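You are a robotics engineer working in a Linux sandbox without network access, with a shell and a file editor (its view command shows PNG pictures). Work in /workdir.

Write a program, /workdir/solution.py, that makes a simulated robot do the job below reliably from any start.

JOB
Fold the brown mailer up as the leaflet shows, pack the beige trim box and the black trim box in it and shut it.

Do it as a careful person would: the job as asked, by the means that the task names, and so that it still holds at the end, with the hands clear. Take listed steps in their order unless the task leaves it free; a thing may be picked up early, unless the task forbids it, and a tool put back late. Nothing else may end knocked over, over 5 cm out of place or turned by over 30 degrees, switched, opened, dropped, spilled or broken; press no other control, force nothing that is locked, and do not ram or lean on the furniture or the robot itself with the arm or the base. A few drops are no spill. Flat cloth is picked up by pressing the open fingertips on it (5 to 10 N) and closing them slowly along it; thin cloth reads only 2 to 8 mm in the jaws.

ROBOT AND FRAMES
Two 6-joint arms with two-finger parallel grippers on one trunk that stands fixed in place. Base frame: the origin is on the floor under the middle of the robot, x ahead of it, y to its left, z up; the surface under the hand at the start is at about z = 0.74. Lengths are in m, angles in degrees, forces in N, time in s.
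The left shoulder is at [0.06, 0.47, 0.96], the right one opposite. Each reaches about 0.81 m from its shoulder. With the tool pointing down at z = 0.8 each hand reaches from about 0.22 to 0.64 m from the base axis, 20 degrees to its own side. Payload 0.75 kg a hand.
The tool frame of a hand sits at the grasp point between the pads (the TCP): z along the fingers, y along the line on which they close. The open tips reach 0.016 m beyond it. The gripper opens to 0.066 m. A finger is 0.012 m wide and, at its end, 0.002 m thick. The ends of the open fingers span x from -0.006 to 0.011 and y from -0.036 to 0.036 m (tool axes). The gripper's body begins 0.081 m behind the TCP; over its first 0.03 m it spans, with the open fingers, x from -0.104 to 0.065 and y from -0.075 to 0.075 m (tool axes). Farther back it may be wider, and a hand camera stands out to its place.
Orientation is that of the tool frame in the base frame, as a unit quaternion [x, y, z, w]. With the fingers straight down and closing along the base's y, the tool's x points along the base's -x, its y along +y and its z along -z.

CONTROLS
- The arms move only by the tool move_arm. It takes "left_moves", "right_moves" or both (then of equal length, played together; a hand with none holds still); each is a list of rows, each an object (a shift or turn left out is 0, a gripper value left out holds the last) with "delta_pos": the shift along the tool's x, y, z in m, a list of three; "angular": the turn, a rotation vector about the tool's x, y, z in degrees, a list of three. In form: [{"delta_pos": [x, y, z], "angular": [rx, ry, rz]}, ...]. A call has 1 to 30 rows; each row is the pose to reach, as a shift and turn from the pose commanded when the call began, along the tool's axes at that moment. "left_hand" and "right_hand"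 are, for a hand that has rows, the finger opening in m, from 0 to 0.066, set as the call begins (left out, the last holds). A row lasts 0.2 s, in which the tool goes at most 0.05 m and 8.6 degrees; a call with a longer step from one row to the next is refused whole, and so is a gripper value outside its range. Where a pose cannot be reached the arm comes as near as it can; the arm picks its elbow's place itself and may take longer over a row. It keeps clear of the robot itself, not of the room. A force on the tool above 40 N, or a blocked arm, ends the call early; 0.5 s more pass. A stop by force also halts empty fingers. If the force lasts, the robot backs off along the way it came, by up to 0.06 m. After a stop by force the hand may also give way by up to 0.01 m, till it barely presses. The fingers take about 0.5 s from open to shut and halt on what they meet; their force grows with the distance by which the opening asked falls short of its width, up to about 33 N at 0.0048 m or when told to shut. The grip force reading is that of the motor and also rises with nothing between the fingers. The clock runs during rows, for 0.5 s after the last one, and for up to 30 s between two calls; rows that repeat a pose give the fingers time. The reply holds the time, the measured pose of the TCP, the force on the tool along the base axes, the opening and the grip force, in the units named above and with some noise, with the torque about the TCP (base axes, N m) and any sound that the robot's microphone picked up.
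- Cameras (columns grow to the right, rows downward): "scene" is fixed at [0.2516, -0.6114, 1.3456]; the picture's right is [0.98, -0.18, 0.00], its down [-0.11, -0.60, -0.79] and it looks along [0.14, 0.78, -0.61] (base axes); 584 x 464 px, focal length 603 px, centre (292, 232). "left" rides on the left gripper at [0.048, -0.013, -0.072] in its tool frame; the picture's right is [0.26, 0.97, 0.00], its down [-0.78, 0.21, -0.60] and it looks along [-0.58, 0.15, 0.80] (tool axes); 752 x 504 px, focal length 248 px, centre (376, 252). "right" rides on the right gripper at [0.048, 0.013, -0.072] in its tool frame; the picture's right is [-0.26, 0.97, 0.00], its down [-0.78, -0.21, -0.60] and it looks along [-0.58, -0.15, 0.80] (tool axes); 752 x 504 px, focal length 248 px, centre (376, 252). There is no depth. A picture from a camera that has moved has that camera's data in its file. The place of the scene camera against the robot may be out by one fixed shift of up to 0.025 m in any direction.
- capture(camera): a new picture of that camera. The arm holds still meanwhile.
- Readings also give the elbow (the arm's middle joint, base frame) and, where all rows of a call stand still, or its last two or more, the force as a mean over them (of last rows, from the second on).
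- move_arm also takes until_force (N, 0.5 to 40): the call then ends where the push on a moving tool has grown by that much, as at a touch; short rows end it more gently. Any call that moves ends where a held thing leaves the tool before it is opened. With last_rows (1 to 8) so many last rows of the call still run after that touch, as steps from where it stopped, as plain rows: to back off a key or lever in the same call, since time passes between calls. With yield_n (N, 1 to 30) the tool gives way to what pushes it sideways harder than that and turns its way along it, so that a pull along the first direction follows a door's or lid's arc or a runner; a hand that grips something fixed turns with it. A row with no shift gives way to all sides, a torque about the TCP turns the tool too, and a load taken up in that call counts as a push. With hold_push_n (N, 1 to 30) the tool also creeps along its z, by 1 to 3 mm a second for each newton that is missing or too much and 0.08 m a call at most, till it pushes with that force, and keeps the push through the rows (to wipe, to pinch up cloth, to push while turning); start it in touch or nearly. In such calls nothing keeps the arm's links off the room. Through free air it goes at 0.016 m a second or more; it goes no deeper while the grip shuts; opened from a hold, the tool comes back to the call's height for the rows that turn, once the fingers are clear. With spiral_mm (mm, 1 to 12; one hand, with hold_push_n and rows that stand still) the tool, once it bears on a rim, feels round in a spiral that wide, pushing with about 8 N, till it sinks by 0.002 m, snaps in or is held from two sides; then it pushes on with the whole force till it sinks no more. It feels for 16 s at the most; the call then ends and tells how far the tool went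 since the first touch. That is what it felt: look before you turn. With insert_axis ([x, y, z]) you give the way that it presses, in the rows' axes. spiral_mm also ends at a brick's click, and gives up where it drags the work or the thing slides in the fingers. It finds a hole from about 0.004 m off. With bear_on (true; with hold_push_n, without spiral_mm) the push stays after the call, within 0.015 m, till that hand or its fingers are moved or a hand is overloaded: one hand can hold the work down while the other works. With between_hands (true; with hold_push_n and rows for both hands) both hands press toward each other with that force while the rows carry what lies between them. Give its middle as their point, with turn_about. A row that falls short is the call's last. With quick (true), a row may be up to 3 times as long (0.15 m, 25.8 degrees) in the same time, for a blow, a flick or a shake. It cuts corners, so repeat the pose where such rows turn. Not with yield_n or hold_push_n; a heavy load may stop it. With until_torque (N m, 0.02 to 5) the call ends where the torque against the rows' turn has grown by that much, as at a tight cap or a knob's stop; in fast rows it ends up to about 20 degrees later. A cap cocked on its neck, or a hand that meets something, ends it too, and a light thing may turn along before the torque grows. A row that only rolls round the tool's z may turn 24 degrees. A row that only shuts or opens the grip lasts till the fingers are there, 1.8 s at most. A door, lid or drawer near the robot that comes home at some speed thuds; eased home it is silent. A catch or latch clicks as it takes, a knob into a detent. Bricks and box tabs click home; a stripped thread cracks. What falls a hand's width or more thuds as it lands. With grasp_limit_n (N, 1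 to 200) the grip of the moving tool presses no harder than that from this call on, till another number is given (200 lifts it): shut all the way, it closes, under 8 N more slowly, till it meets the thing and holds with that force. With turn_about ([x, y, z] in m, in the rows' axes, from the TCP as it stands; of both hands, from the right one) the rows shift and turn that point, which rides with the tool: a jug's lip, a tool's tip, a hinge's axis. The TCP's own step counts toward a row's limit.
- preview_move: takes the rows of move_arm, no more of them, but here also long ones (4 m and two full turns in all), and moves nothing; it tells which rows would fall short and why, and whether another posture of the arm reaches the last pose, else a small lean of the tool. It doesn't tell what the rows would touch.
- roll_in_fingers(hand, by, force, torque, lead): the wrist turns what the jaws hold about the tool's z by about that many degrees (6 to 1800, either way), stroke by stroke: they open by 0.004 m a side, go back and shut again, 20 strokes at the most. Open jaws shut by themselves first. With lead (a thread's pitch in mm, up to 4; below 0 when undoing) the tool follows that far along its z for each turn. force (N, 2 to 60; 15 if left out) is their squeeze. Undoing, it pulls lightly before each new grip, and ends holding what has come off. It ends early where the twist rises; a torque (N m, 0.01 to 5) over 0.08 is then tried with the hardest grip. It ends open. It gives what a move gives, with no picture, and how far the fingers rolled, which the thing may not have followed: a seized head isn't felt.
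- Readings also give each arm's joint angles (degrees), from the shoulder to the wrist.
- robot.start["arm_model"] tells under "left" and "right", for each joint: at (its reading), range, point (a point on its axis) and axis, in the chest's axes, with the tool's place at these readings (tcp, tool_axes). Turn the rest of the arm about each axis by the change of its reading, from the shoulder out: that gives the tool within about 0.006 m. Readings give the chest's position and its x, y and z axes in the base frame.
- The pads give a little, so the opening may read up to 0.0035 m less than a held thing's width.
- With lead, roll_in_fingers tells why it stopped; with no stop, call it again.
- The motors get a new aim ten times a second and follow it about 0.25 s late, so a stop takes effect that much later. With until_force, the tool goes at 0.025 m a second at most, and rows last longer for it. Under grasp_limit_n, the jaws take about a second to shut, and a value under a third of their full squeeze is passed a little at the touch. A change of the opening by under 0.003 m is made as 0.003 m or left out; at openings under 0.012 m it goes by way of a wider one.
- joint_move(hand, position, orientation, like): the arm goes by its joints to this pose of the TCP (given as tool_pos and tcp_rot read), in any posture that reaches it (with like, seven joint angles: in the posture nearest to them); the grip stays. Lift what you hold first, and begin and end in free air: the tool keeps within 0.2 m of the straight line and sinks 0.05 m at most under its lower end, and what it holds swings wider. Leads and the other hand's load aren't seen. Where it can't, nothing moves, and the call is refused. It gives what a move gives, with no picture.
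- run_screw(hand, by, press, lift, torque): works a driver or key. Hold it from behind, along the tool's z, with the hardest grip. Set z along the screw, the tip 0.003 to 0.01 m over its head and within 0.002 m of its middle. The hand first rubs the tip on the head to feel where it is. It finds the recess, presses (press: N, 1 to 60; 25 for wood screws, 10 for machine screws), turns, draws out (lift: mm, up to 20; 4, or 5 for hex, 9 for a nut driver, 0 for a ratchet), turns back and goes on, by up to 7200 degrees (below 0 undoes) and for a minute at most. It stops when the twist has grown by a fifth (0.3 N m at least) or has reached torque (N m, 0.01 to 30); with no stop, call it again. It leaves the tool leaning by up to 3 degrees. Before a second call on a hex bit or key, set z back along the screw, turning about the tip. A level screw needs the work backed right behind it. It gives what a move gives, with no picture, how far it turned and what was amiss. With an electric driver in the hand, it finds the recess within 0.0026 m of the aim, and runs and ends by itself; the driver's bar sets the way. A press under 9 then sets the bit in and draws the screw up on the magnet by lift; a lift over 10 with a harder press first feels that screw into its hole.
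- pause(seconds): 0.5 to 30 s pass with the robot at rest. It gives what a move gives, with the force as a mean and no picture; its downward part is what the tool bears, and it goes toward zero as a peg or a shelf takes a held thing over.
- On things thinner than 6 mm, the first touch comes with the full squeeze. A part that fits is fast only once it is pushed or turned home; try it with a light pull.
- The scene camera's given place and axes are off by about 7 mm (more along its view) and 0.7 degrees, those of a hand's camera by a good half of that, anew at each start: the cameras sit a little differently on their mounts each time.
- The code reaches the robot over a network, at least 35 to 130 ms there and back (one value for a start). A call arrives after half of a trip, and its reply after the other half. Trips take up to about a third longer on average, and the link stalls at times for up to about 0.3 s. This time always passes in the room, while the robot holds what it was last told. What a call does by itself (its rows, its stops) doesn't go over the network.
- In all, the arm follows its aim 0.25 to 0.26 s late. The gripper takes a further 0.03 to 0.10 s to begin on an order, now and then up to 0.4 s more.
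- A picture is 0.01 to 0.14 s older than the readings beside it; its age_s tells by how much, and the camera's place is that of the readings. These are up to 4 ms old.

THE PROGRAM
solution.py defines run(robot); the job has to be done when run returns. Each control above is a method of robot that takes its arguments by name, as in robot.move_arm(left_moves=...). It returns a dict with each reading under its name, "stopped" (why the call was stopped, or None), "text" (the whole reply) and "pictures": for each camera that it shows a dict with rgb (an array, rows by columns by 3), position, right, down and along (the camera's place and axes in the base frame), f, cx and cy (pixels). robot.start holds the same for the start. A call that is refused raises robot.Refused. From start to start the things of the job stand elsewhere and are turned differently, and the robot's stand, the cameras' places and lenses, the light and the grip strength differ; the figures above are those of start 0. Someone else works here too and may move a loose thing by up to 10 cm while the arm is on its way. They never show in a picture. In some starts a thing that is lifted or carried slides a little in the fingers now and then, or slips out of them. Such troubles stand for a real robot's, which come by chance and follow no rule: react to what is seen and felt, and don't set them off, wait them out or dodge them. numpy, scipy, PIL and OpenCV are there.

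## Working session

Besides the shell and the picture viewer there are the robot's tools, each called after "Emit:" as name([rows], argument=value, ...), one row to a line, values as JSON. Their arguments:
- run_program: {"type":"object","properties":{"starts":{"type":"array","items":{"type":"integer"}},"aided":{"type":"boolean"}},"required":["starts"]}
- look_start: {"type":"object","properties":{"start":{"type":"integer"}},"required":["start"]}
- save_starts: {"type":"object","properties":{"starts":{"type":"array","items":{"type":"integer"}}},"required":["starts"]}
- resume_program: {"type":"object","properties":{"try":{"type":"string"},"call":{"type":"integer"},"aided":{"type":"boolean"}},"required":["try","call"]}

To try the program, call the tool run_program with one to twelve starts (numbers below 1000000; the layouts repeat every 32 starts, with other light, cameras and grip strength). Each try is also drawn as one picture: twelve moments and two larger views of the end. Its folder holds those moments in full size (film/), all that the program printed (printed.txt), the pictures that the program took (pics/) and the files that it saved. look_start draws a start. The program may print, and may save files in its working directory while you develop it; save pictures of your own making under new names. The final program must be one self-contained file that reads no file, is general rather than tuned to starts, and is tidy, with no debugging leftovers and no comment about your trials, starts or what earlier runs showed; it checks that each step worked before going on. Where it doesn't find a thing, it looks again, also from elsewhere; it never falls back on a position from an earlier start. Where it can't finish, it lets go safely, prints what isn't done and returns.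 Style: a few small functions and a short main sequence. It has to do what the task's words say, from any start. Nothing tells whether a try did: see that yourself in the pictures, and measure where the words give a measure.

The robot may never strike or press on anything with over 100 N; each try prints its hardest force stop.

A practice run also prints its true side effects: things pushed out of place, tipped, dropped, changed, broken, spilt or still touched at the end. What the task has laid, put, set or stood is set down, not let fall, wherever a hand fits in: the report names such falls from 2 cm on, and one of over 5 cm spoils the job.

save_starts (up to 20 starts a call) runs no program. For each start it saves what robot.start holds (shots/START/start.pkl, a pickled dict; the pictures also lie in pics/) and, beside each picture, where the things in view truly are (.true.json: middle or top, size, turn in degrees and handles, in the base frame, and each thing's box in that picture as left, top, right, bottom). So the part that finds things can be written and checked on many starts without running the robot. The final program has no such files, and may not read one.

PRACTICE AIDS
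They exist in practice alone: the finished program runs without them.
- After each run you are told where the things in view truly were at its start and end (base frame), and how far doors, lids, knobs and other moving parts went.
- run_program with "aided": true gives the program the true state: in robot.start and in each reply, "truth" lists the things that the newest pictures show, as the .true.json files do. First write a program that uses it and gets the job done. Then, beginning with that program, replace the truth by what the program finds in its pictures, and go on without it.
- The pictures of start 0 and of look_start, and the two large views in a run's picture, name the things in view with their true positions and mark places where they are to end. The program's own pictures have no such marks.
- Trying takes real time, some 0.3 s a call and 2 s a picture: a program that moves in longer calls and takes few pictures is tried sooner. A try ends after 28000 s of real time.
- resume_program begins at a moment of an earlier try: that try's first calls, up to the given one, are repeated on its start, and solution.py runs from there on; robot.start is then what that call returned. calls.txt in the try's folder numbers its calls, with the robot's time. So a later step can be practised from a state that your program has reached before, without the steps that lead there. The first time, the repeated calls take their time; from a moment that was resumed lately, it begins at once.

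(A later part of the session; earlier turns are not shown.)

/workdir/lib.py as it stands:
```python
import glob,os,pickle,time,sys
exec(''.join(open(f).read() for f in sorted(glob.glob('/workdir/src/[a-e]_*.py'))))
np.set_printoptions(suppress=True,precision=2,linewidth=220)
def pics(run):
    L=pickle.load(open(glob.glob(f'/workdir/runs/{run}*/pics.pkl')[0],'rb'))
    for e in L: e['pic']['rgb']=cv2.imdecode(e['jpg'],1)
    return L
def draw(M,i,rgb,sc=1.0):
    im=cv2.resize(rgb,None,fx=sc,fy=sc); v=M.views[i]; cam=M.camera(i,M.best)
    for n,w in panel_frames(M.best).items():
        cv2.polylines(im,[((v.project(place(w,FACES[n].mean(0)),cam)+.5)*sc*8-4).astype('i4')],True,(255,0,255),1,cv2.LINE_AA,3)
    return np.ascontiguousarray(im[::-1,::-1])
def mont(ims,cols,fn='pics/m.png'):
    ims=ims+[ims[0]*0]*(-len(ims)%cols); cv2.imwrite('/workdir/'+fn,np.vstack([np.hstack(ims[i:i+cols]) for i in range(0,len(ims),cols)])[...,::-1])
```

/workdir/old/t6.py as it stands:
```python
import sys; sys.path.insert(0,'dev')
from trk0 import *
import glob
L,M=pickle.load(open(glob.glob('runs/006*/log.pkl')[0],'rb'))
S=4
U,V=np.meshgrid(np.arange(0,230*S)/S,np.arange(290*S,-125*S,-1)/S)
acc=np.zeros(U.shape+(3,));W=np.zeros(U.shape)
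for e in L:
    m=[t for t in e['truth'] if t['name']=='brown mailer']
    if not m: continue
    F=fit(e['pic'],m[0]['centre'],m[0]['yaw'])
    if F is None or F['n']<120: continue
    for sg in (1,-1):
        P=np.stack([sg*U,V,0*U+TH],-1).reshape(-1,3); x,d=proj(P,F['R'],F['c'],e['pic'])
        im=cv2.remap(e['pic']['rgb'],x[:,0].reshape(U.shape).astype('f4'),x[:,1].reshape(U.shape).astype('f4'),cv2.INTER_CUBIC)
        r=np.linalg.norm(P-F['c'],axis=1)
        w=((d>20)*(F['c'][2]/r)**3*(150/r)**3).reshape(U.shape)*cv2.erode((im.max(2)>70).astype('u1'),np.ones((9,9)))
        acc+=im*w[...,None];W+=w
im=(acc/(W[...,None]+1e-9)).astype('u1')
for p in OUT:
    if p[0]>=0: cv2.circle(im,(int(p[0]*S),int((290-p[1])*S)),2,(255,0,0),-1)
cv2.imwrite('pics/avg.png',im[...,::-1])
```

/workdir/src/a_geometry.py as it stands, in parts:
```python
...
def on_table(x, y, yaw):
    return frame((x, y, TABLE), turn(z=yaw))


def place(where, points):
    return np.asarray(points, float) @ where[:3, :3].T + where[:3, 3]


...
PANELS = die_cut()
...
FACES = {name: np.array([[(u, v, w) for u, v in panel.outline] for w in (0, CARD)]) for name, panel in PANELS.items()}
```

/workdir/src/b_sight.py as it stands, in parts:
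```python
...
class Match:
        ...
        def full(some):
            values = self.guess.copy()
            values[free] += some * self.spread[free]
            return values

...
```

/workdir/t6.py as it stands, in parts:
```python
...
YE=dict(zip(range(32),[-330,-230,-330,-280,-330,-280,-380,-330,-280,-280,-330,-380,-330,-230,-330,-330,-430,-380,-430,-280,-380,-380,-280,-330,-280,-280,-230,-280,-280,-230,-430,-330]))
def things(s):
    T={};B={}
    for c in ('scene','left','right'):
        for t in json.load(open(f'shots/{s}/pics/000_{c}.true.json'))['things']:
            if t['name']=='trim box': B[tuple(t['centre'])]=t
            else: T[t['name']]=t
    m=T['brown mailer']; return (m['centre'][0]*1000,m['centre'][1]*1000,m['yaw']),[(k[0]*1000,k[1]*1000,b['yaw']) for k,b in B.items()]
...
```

```bash
cd /workdir; cat > t8.py <<'E'
from t6 import *
import matplotlib; matplotlib.use('Agg')
E
python3 -c "import matplotlib" 2>&1; cat > t8.py <<'E'
from t6 import *
ims=[]
for s in range(32):
    m,B=things(s); im=np.full((290,420,3),235,'u1'); P=lambda p:np.round(np.c_[(380-np.array(p)[:,1])/2.1,(720-np.array(p)[:,0])/2.1]).astype('i4')
    e=YE[s]; cv2.line(im,*P([(170,e),(720,e)]),(0,0,0),1); cv2.fillPoly(im,[P([(390,e-18),(500,e-18),(500,e-70),(390,e-70)])],(0,0,200)); cv2.line(im,*P([(640,e),(640,380)]),(150,150,150),1)
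    for pose,col in ((m,(200,150,90)),((350,np.clip(e+380,60,150),-90),(0,150,0))):
        for n in PANELS:
            pts=P(place(on_table(*pose),FACES[n][0]))
            if col[0]: cv2.fillPoly(im,[pts],col)
            else: cv2.polylines(im,[pts],True,col,1)
    for b in B: cv2.fillPoly(im,[P(place(on_table(*b),[(38,21,0),(38,-21,0),(-38,-21,0),(-38,21,0)]))],(0,0,0))
    cv2.putText(im,f'{s} {e}',(2,15),0,.6,(0,0,0),2); cv2.rectangle(im,(0,0),(419,289),(0,0,0)); ims.append(im)
    print(s,e,np.round(m),*[np.round(b) for b in B])
mont(ims,4)
E
python3 t8.py
```

```text
Traceback (most recent call last):
  File "<string>", line 1, in <module>
    import matplotlib
ModuleNotFoundError: No module named 'matplotlib'
0 -330 [292. 108. -54.] [ 363. -187.  141.] [ 513. -157.  -22.]
1 -230 [408. 197. -64.] [273. -27.  86.] [ 450. -159.   84.]
2 -330 [251.  39. -76.] [ 553. -153.   59.] [ 429. -139. -111.]
3 -280 [311. 169. -79.] [ 324. -138.   88.] [571.  -9. 165.]
4 -330 [288.  56. -59.] [ 534. -176.   15.] [ 293. -234.  121.]
5 -280 [348. 153. -80.] [ 457. -207.   89.] [517. -63. 147.]
6 -380 [ 332.   98. -100.] [ 410. -209.  123.] [ 511. -203.  163.]
7 -330 [ 318.  105. -125.] [ 284. -199.  -11.] [ 384. -236.  145.]
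8 -280 [422. 200. -85.] [ 629. -150. -124.] [507. -65.  72.]
9 -280 [322.  83. -81.] [ 277. -190.  -19.] [ 493. -132.  -99.]
10 -330 [ 282.  125. -121.] [ 501. -251.  128.] [ 342. -176.   48.]
11 -380 [ 296.   89. -114.] [ 347. -278. -159.] [ 344. -180.   18.]
12 -330 [338.  80. -84.] [ 431. -259.  145.] [ 541. -118.  164.]
13 -230 [ 311.  225. -110.] [ 379. -127. -168.] [517. -83. 145.]
14 -330 [362. 132. -70.] [ 346. -213.   75.] [ 439. -205.   -1.]
15 -330 [331. 123. -84.] [ 568. -108.  -69.] [ 523. -224.  166.]
16 -430 [264.  39. -70.] [491. -92. 123.] [ 456. -331.  160.]
17 -380 [256.  90. -75.] [ 272. -228.  147.] [ 516. -139. -110.]
18 -430 [350.   3. -99.] [ 355. -294.  -82.] [ 471. -305.  148.]
19 -280 [ 251.   96. -116.] [ 358. -185. -106.] [ 455. -153. -142.]
20 -380 [275.  54. -91.] [ 490. -169. -123.] [ 482. -305.   89.]
21 -380 [328.  49. -63.] [ 407. -302. -152.] [ 580. -131. -148.]
22 -280 [342. 136. -69.] [ 319. -121.   74.] [ 507. -180.  139.]
23 -330 [341. 137. -81.] [ 403. -116. -160.] [ 586. -190.  122.]
24 -280 [327. 186. -81.] [ 351. -182. -160.] [540.  16. 161.]
25 -280 [309. 178. -60.] [505. -64. -11.] [612. -94. 131.]
26 -230 [ 293.  254. -103.] [ 306. -128.  -74.] [420. -83. -80.]
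27 -280 [310. 184. -79.] [ 270. -117.  -12.] [ 479. -106.  -52.]
28 -280 [398. 156. -76.] [ 375. -126.  148.] [ 488. -164.  -48.]
29 -230 [ 276.  192. -100.] [524.  13.  52.] [ 479. -135.   50.]
30 -430 [321. -24. -93.] [ 307. -342. -115.] [ 462. -269. -169.]
31 -330 [ 356.  139. -114.] [ 288. -219. -157.] [ 451. -151.  -96.]
```

View /workdir/pics/m.png

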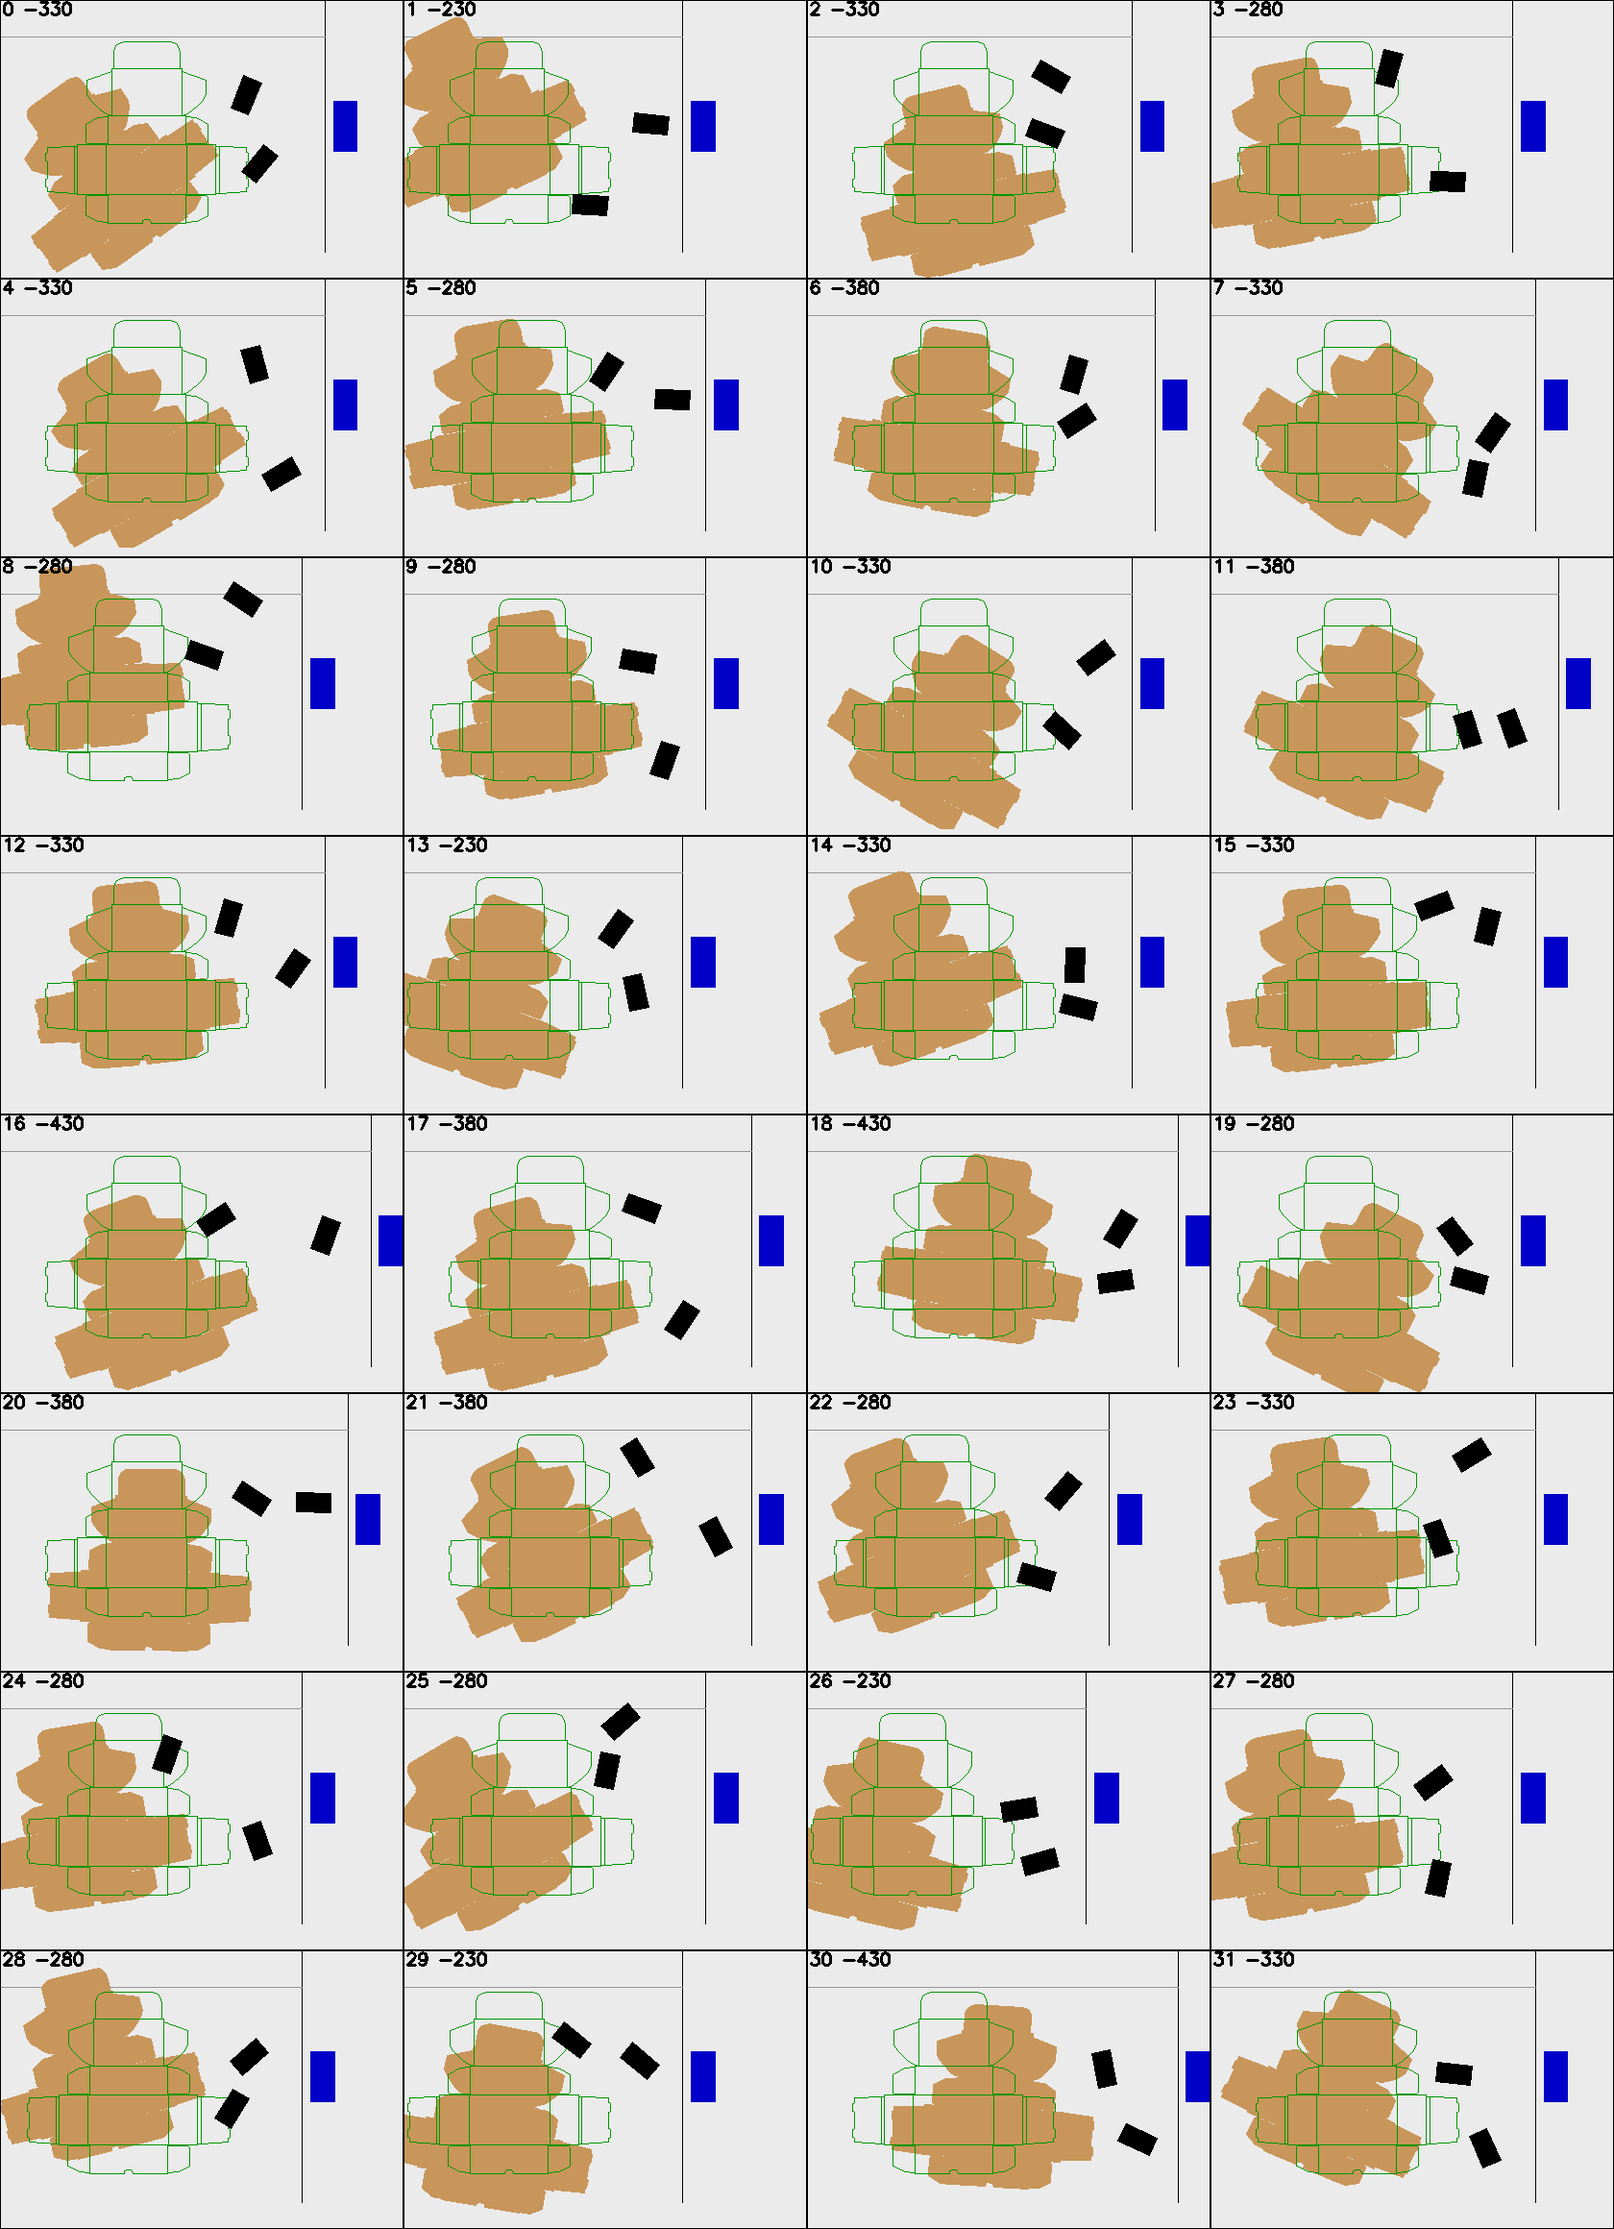

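```bash
cd /workdir; ls runs/081_start26 runs/083_start8; ls runs/081_start26/pics | tr '\n' ' '; cat src/x_srv.py; ls runs/*/pics.pkl | tr '\n' ' '
```

```text
runs/081_start26:
calls.txt
film
film.png
out.txt
pics
pics.pkl
printed.txt
servo.pkl
solution.py
states.pkl

runs/083_start8:
calls.txt
film
film.png
out.txt
pics
pics.pkl
printed.txt
servo.pkl
solution.py
states.pkl
000_left.json 000_left.png 000_right.json 000_right.png 000_scene.json 000_scene.png 005_left.json 005_left.png 009_left.json 009_left.png 013_left.json 013_left.png 017_left.json 017_left.png 021_left.json 021_left.png 025_left.json 025_left.png 028_left.json 028_left.png 034_left.json 034_left.png 038_left.json 038_left.png 042_left.json 042_left.png 046_left.json 046_left.png 051_left.json 051_left.png 056_right.json 056_right.png 060_right.json 060_right.png 064_right.json 064_right.png 068_right.json 068_right.png 072_right.json 072_right.png 076_right.json 076_right.png 079_right.json 079_right.png 084_right.json 084_right.png 089_right.json 089_right.png 092_right.json 092_right.png 096_right.json 096_right.png 100_right.json 100_right.png def run(robot):
    global FRICTION
    FRICTION=FRICTION*0
    spy=Spy(robot); bot=Robot(spy); spy.load(bot)
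    try:
        bot.where=on_table(350,100,-90); back=np.linalg.inv(bot.where); a=bot.aim('right'); p=place(bot.where,a.point)
        if p[1]<-400: bot.move('right',Goal(place(back,(215,p[1],1000)),a.axes),Goal(place(back,(215,-200,1000)),a.axes))
        bot.travel('left',Goal((-200,0,150),tilted(-20)))
        bot.travel('right',Goal((200,0,150),tilted(20)))
        for k in list(range(20))+list(range(20,-1,-1))+list(range(12)):
            bot.play({h:[Goal(np.array([SIDE[h]*(200-5*k),k,150-2*k]),tilted(SIDE[h]*(20+k),k*.6,k))]*3 for h in HANDS})
    finally: spy.save()
runs/081_start18/pics.pkl runs/081_start26/pics.pkl runs/081_start8/pics.pkl runs/082_start8/pics.pkl runs/083_start18/pics.pkl runs/083_start8/pics.pkl runs/084_start30/pics.pkl runs/086_start30/pics.pkl runs/087_start30/pics.pkl runs/088_start30/pics.pkl runs/089_start30/pics.pkl runs/090_start30/pics.pkl runs/091_start30/pics.pkl runs/092_start30/pics.pkl runs/093_start30/pics.pkl runs/094_start30/pics.pkl runs/095_start30/pics.pkl runs/096_start30/pics.pkl runs/097_start30/pics.pkl runs/098_start30/pics.pkl runs/099_start30/pics.pkl runs/100_start30/pics.pkl runs/101_start30/pics.pkl runs/102_start30/pics.pkl 
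```

```bash
cd /workdir; for r in 074 075 076 077 078 079 080; do echo "== $r"; sed -n '/^def main/,$p' runs/$r*/solution.py | grep -v "^def run" | head -8 | cut -c1-260; done; cat runs/080*/out.txt | cut -c1-230 | tail -48
```

```text
== 074
== 075
== 076
== 077
== 078
== 079
== 080
#564 via l (12 12 239) e(2 -5 -2) F(-6 -9 -3) W-1.1 g43.9 front=90 back=89 outerL=90 outerR=90 fearL=90 bearL=90 fearR=90 bearR=90 topL=83 topR=81 innerL=97 wingL=96 innerR=98 wingR=93 tuck=49 M=374,98,742/-92 | 
#568 (0, 52, 0, 48) l (8 21 197) e(-2 4 -3) F(7 10 2) W0.9 g43.9 lid=2 tuck=53 | l.f-/tuck:1
#569 (4, 68, 0, 48) l (8 7 187) e(-2 5 -1) F(6 9 1) W1.0 g43.9 lid=6 tuck=63 | l.f-/tuck:0
#570 (5, 85, 0, 48) l (9 2 174) e(-1 4 -0) F(5 9 1) W0.9 g43.9 lid=6 tuck=79 | l.f-/tuck:-0
#571 (5, 102, 0, 47) l (10 2 163) e(-0 3 3) F(1 -0 5) W0.3 g44.1 tuck=93 | l.f+/lid:2 l.f-/tuck:0
#572 (8, 118, 3, 45) l (10 2 151) e(-0 3 3) F(6 7 3) W0.7 g44.0 lid=8 tuck=108 M=374,98,741/-92 | l.f-/tuck:-0
#573 (20, 130, 5, np.float64(43.3128189542226)) l (9 -11 140) e(-1 5 4) F(5 7 2) W0.6 g44.2 back=91 lid=15 tuck=110 | l.f+/lid:1 l.f-/tuck:-0
#574 (32, 142, 10, np.float64(41.498771766797965)) l (10 -22 127) e(-0 6 6) F(6 6 3) W1.3 g44.8 lid=24 tuck=112 | l.f+/lid:1 l.f-/tuck:-0
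#575 (45, 155, 16, np.float64(39.03751748465738)) l (10 -32 109) e(0 6 6) F(5 5 2) W1.3 g44.7 lid=37 tuck=115 M=374,97,741/-92 | l.f+/lid:1 l.f-/tuck:-0
#576 (55, 166, 20, np.float64(36.67888590723177)) l (12 -37 96) e(2 5 7) F(-1 1 7) W0.7 g45.0 lid=46 | l.f+/lid:1 l.f-/tuck:-1
#577 (61, 171, 22, np.float64(34.4734241682283)) l (12 -40 87) e(2 4 5) F(0 0 7) W0.2 g45.0 lid=53 | l.f+/lid:0 l.f-/tuck:-0
#578 (67, 174, 22, np.float64(30.652047048212243)) l (13 -44 81) e(3 3 6) F(0 -1 8) W-0.0 g45.0 lid=59 tuck=112 | l.f+/lid:-0 l.f-/tuck:-0
#579 (72, 176, 22, np.float64(27.293385005258546)) l (12 -46 74) e(2 2 5) F(-1 -1 6) W-0.3 g45.0 lid=66 tuck=108 | l.f+/lid:-0 l.f-/tuck:-0
#580 cap left  
#581 let go l (10 1 93) e(-0 9 7) F(-4 -2 3) W1.0 g66.0 lid=62 tuck=106 | l.f+/lid:-0
#582 (75, 5) l (10 -10 91) e(0 8 6) F(-5 -3 3) W0.7 lid=68 tuck=104 M=374,98,741/-91 | l.f+/lid:0
#583 (83, 0) l (10 -14 80) e(0 6 5) F(-5 -3 3) W-0.1 lid=77 tuck=100 | l.f+/lid:-0
#584 (90, -3) l (11 -17 69) e(1 4 3) F(-6 -5 3) W-0.3 lid=87 tuck=93 | l.f+/lid:-0 l.d405/r.rail:28
#585 press l (6 -20 63) e(-3 1 -3) F(2 1 5) W0.0 lid=91 tuck=88 | l.f+/lid:-1 l.d405/r.rail:27
#586 pause 1 
#591 pause 5 M=374,97,741/-91
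#592 cap left  
#593 cap right  
#594 cap scene  
front=89 back=91 outerL=90 outerR=90 fearL=90 bearL=90 fearR=90 bearR=90 topL=83 topR=81 lid=91 innerL=97 wingL=96 innerR=98 wingR=93 tuck=88
```

```bash
cd /workdir; for r in 068 069 070 071 072 073 074 075 076 077 078 079; do echo "== $r $(tail -3 runs/$r*/solution.py | tr '\n' ' ' | cut -c1-250)"; done; grep -h -E "sweep|pinch|mast|open|out" runs/072*/out.txt | cut -c1-200 | head -30; cat runs/079*/out.txt | cut -c1-200 | head -24
```

```text
== 068     inside2(a,'left',-25); wing(a,1,12); outside(a,'left')     a.cap('left'); a.cap('scene')     a.save() 
== 069         if k in (24,72): a.cap(h)     a.cap('scene'); a.cap('left')     a.save() 
== 070     for b,u in ((dict(centre=[.355,-.294],yaw=-82),-25),(dict(centre=[.471,-.305],yaw=148),25)): pack(a,b,u); log([(b['centre'],b['yaw']) for b in a.boxes])     a.cap('right'); a.cap('scene')     a.save() 
== 071     mast(a,'right'); wing(a,-1,8); unmast(a,'right'); a.cap('scene')     shut(a)     a.save() 
== 072     a=A(robot); P,D=a.P,a.D     shut(a,start=False)     a.save() 
== 073     slide(a,375,100,s=-1); a.cap('scene')     shut(a)     a.save() 
== 074     a=A(robot); P,D=a.P,a.D     shut(a)     a.save() 
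== 075     a=A(robot); P,D=a.P,a.D     shut2(a)     a.save() 
== 076     a=A(robot); P,D=a.P,a.D     top_hold(a,'right'); tuck(a); cradle(a)     a.save() 
== 077     a=A(robot); P,D=a.P,a.D     top_hold(a,'right'); tuck(a); cradle(a)     a.save() 
== 078     for N in (3,6,9,12,15): a.go(h,P(85,-5,66),F=[0,0,-N],tag=f'N{N}'); log('   cmd-read',fmt(a.cmd[h][0]-pose(a.r,h)[0],1),fmt(ik(h,*a.cmd[h])-jq(a.r,h),2))     a.cap(h); a.cap('scene'); a.cap('left')     a.save() 
== 079     a=A(robot); P,D=a.P,a.D     top_hold(a,'right',u=83); a.freeze(); tuck(a); log(a.loc(a.tip('right'))); a.freeze(); cradle(a)     a.save() 
#541 via r (116 -6 106) e(1 -1 0) F(1 -0 3) W0.9 g0.0 front=90 back=90 outerL=90 outerR=90 fearL=90 bearL=90 fearR=90 bearR=90 topL=83 topR=81 lid=6 innerL=97 wingL=96 innerR=98 wingR=93 tuck=-1 M=373
#546 hold r (84 -4 65) e(2 1 -4) F(-2 2 12) W-0.5  | 
#547 via l (-72 34 250) e(-4 1 0) F(-4 -6 -2) W0.9 g49.9 M=373,98,742/-91 | 
#548 via l (-46 39 254) e(-6 1 1) F(-6 -7 -4) W1.3 g49.9  | 
#553 grip l (-12 41 197) e(3 -1 -1) F(0 2 4) W0.3 g2.0  | l.f+/tuck:1 l.f-/tuck:-1
#554 (0, 20) l (-13 41 196) e(2 -3 -1) F(4 5 2) W0.7 g2.1 back=89 tuck=13 | l.f+/tuck:1 l.f-/tuck:-1
#555 (-4, 40) l (-11 39 192) e(4 -3 1) F(5 4 -0) W-0.0 g2.3 back=88 lid=2 tuck=37 | l.f+/tuck:0 l.f-/tuck:0
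#556 (-8, 58) l (-11 40 184) e(4 -3 0) F(-1 -1 5) W-0.5 g2.2 lid=-2 tuck=60 | l.f+/tuck:-1 l.f-/tuck:1
#557 (-12, 75) l (-10 44 174) e(5 -3 -0) F(1 0 4) W-0.5 g2.1 lid=-6 tuck=82 | l.f+/tuck:-1 l.f-/tuck:2
#558 (-16, 93) l (-10 49 164) e(5 -4 0) F(-4 -6 5) W-1.5 g2.0 lid=-9 tuck=104 M=374,98,742/-91 | l.body/trunk:23 l.f+/tuck:-1 l.f-/tuck:2
#559 pause 1 
#560 back l (-10 33 187) e(5 -4 -1) F(1 0 0) W-2.0 g2.0 back=89 lid=1 tuck=49 M=374,98,741/-92 | l.f+/tuck:-1 l.f-/tuck:-0
#561 open l (-10 33 188) e(5 -4 -1) F(1 -0 -6) W-1.4 g29.9 M=374,98,742/-92 | 
#562 out l (-13 1 221) e(2 1 -1) F(6 5 -2) W0.8 g29.9  | 
#563 pause 1 
[85.4 -3.8 65. ]
#564 via l (13 13 240) e(3 -4 -1) F(-7 -9 -4) W-1.1 g53.9 lid=-2 tuck=52 | 
#568 (0, 52, 0, 48) l (9 20 199) e(-1 3 -0) F(8 11 1) W0.4 g53.9 lid=1 tuck=54 | l.f-/tuck:1
#569 (4, 68, 0, 48) l (8 7 189) e(-2 4 1) F(6 10 1) W0.8 g53.9 lid=5 tuck=63 M=374,98,741/-92 | l.f-/tuck:-0
#570 (5, 85, 0, 48) l (9 2 176) e(-1 4 2) F(6 8 1) W0.9 g54.0 tuck=78 M=374,98,742/-92 | l.f-/tuck:-0
#571 (5, 102, 0, 47) l (9 3 165) e(-1 4 5) F(0 0 6) W0.4 g54.1 tuck=92 | l.f-/tuck:-1
#572 (8, 118, 3, 45) l (9 3 152) e(-1 4 4) F(4 8 2) W0.7 g54.0 lid=7 tuck=108 M=374,98,741/-92 | l.f-/tuck:-0
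#573 (18, 131, 8, 42) l (9 -7 142) e(-1 4 5) F(6 5 3) W0.7 g53.9 back=90 lid=13 tuck=111 | l.f-/tuck:-1
#574 (30, 143, 14) l (9 -17 129) e(-1 7 6) F(5 6 1) W1.4 g55.1  | l.f+/lid:2 l.f-/tuck:-1
```

View /workdir/runs/080_start18/film.png

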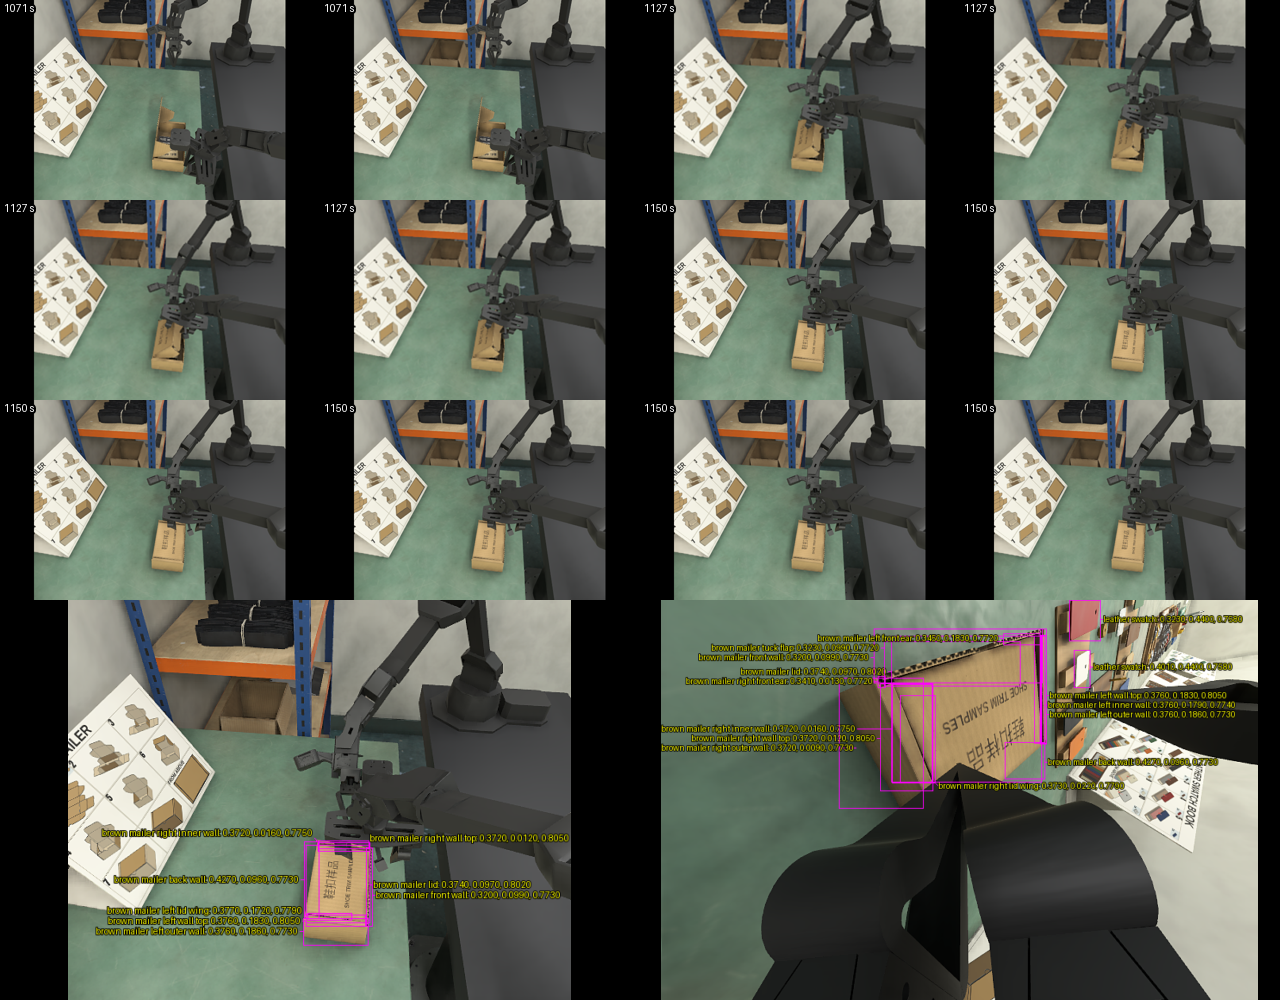

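```bash
cd /workdir; cat runs/068*/out.txt | cut -c1-190 | tail -22; cat runs/071*/out.txt | cut -c1-190 | head -22; cat opt.py; cat t7.py | head -30
```

```text
#402 via l (-196 -6 173) e(-6 4 3) F(-0 2 -3) W2.0 g60.2  | 
#403 cap scene  
#406 via r (183 -30 140) e(1 -2 -4) F(5 -5 -0) W-0.6 M=350,100,741/-86 | 
#407 via r (190 -24 136) e(1 -3 -4) F(6 -5 0) W-0.7  | 
#408 via r (191 -22 137) e(1 -2 -3) F(7 -6 -1) W-0.4  | 
#409 via l (-162 -46 136) e(-2 7 4) F(-0 1 3) W1.3 g0.0  | 
#410 via l (-25 -17 104) e(-0 8 4) F(-6 -3 0) W0.6 g0.0  | 
#415 press l (-26 -1 4) e(-0 2 -1) F(3 1 18) W-0.7 M=350,99,741/-86 | 
#416 via r (183 -23 162) e(-0 -2 -5) F(-5 7 -2) W-0.7 g66.0  | 
#417 via r (117 77 119) e(1 -2 -5) F(5 -6 3) W0.4 g66.0 M=350,100,741/-86 | 
#418 sweep r (67 46 122) e(15 18 -3) F(11 -4 3) W5.3 g65.4 lid=11 wingL=85 wingR=20 M=349,100,741/-87 | l.rail/wingL:-1 r.f+/lid:1 r.f+/wingR:1
#419 pinch r (55 58 113) e(13 20 -8) F(-5 13 -3) W4.8 g11.0 lid=13 wingR=19 M=347,100,741/-88 | l.rail/wingL:-0 l.cam/lid:2 r.f+/lid:2 r.f+/wingR:2
#420 pause 1 
#421 open r (46 66 116) e(8 31 -0) F(-8 13 -3) W6.4 g58.6 topL=82 lid=22 innerL=99 wingL=82 wingR=8 M=336,97,741/-99 | l.rail/wingL:-0 l.d405/trunk:24 l.cam/lid:-1 r.f+/lid:-0 r.f+/wingR:0 l
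#422 out r (116 10 138) e(0 1 -5) F(-6 4 -3) W-0.0 g60.3 lid=9 wingL=84 wingR=9 M=329,94,741/-106 | l.d405/trunk:21 r.f-/wingR:1
#423 pause 2 
#424 via r (168 -43 147) e(2 1 -3) F(1 1 -4) W0.9 g60.2 lid=8 | l.d405/trunk:22
#425 via r (192 -10 166) e(2 0 -4) F(-1 0 -4) W0.4 g60.2  | l.d405/trunk:22
#429 via l (-188 -24 141) e(0 -1 -0) F(-1 -6 0) W-1.3 wingR=8 M=330,94,741/-106 | 
#430 via l (-189 -20 141) e(1 -0 1) F(1 -4 0) W-1.7  | 
#431 cap left  
#432 cap scene  
#477 via r (183 -40 146) e(2 -2 2) F(4 -3 1) W0.0 g47.2 front=89 back=91 outerL=90 outerR=90 fearL=90 bearL=90 fearR=90 bearR=90 topL=83 topR=81 lid=6 innerL=97 wingL=82 innerR=98 wingR=22 M
#478 via r (190 -21 142) e(0 -1 2) F(4 -5 1) W-0.3 g47.2  | 
#479 via l (-73 40 261) e(-5 4 -2) F(-6 -10 -3) W0.9 g50.4  | 
#484 mast l (-28 39 208) e(-1 -1 -1) F(-7 -9 -0) W0.6 g2.1 tuck=-6 M=401,31,741/-94 | l.f+/tuck:1 l.f-/tuck:-1
#485 mast l (-27 55 208) e(1 -3 1) F(-6 -8 7) W-0.3 g1.9 lid=5 tuck=-1 M=401,31,745/-94 t4 | 
#486 via r (183 -24 169) e(-0 -2 2) F(-1 1 2) W-0.5 g66.0  | 
#487 via r (122 74 112) e(1 -2 3) F(3 -7 2) W0.2 g66.0  | 
#491 sweep r (101 22 120) e(0 1 -0) F(-3 10 -4) W2.7 wingR=64 | l.f-/tuck:2
#492 sweep r (53 26 131) e(-0 2 5) F(7 -8 2) W0.5 lid=6 wingR=135 M=401,31,746/-94 t4 | r.f+/wingR:-1
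#493 pinch r (46 54 128) e(4 11 4) F(-4 9 0) W2.8 g10.3 wingR=169 M=402,31,745/-94 t4 | l.f-/tuck:1 r.f+/lid:-1 r.f+/wingR:-1 r.f+/tuck:-0
#494 pause 1 lid=5 M=402,31,745/-94 t3
#495 open r (45 29 123) e(-0 1 1) F(-8 7 -4) W0.6 g60.1 wingR=93 M=401,31,744/-94 t3 | l.f-/tuck:0 r.f+/wingR:-1
#496 out r (116 21 161) e(-2 -2 1) F(-5 5 -4) W-0.1 g59.8 M=400,30,744/-96 t3 | l.f-/tuck:-1
#497 pause 2 
#498 via r (168 -22 164) e(1 0 3) F(0 1 -6) W1.1 g59.8  | l.f-/tuck:-0
#499 via r (190 -8 172) e(0 2 2) F(0 1 -4) W1.4 g59.8  | l.f-/tuck:-0
#501 unmast l (-29 47 208) e(1 1 -1) F(-1 -2 -4) W0.6 g50.1 M=409,25,741/-93 | 
#503 via l (-187 -21 222) e(3 -1 2) F(4 8 1) W-0.2 g50.1  | 
#504 via r (70 44 267) e(2 3 4) F(7 -7 -3) W1.4 g49.8  | 
#509 mast r (27 44 209) e(-1 -0 1) F(-3 3 5) W0.7 g2.0 tuck=-5 M=407,25,741/-93 | r.f+/tuck:0 r.f-/tuck:-0
#510 mast r (28 58 209) e(-0 -0 2) F(7 -6 8) W0.1 g1.9 lid=8 tuck=-2 M=407,25,747/-93 t6 | 
#511 via l (-184 -10 184) e(3 -1 2) F(1 1 4) W-1.3 g66.0  | 
import os,glob; os.chdir('/tmp')
exec(''.join(open(f).read() for f in sorted(glob.glob('/workdir/src/[a-e]_*.py'))+['/workdir/src/dbg.py']))
def clear(hand,goal,states,g=0,shaft=14,ys=(60,150),x=365,verbose=False,skip=()):
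    out={}
    for y in ys:
        t=tool_at(moved(on_table(x,y,-90),goal)); q=joints_for(hand,t)
        if q is None: return -50
        out[f'q{y}']=min(q[4]-8,170-abs(q[5]),170-abs(q[3]),q[2]-15)
    d=handpts(hand,t,g); loc=np.linalg.inv(t); d['fing']=d['fing'][place(loc,d['fing'])[:,2]<16-shaft]
    a=np.vstack(list(d.values())); out['trunk']=np.linalg.norm(np.maximum(a[:,[0,2]]-[170,840],0),axis=1).min()-8
    for st in states:
        F=panel_frames([{**st,'x':x,'y':y,'yaw':-90}.get(k,0) for k in STATE])
        for k,v in d.items():
            c,n=min(gap(v,{n:f for n,f in F.items() if not(k=='fing' and n in skip)}),(v[:,2].min()-740,'table')); c=c*(4 if k=='fing' else 1); out[f'{k}/{short(n)}']=min(c,out.get(f'{k}/{short(n)}',99))
    if verbose: return ' '.join(f'{k}:{v:.0f}' for k,v in out.items() if v<22)
    return min(out.values())
exec(open('/workdir/opt.py').read())
for wall,e in (('back',1),('front',-1)):
  ear=f'right {wall} ear'; A,*C=zip(*EAR_SWEEPS[wall])
  for ang in (-30,-15,0,20):
   o=[]
   for gp,r_,rise in ((16,60,40),(16,42,5)):
    h,l,r,s=(np.interp(ang-10,A,c) for c in C)
    st={'front':90,'back':87,ear:ang,'right inner':16}; p=place(folded({**st,ear:ang-10})[ear],(85+r_,e*(54.1+h+rise),-gp))
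    o.append(' '.join(w for w in clear('right',Goal(p,tilted(l,0,r,s)),[st],shaft=0,x=360,verbose=True).split() if int(w.split(':')[1])<20))
   print(wall,ang,*o,sep=' | ')
```

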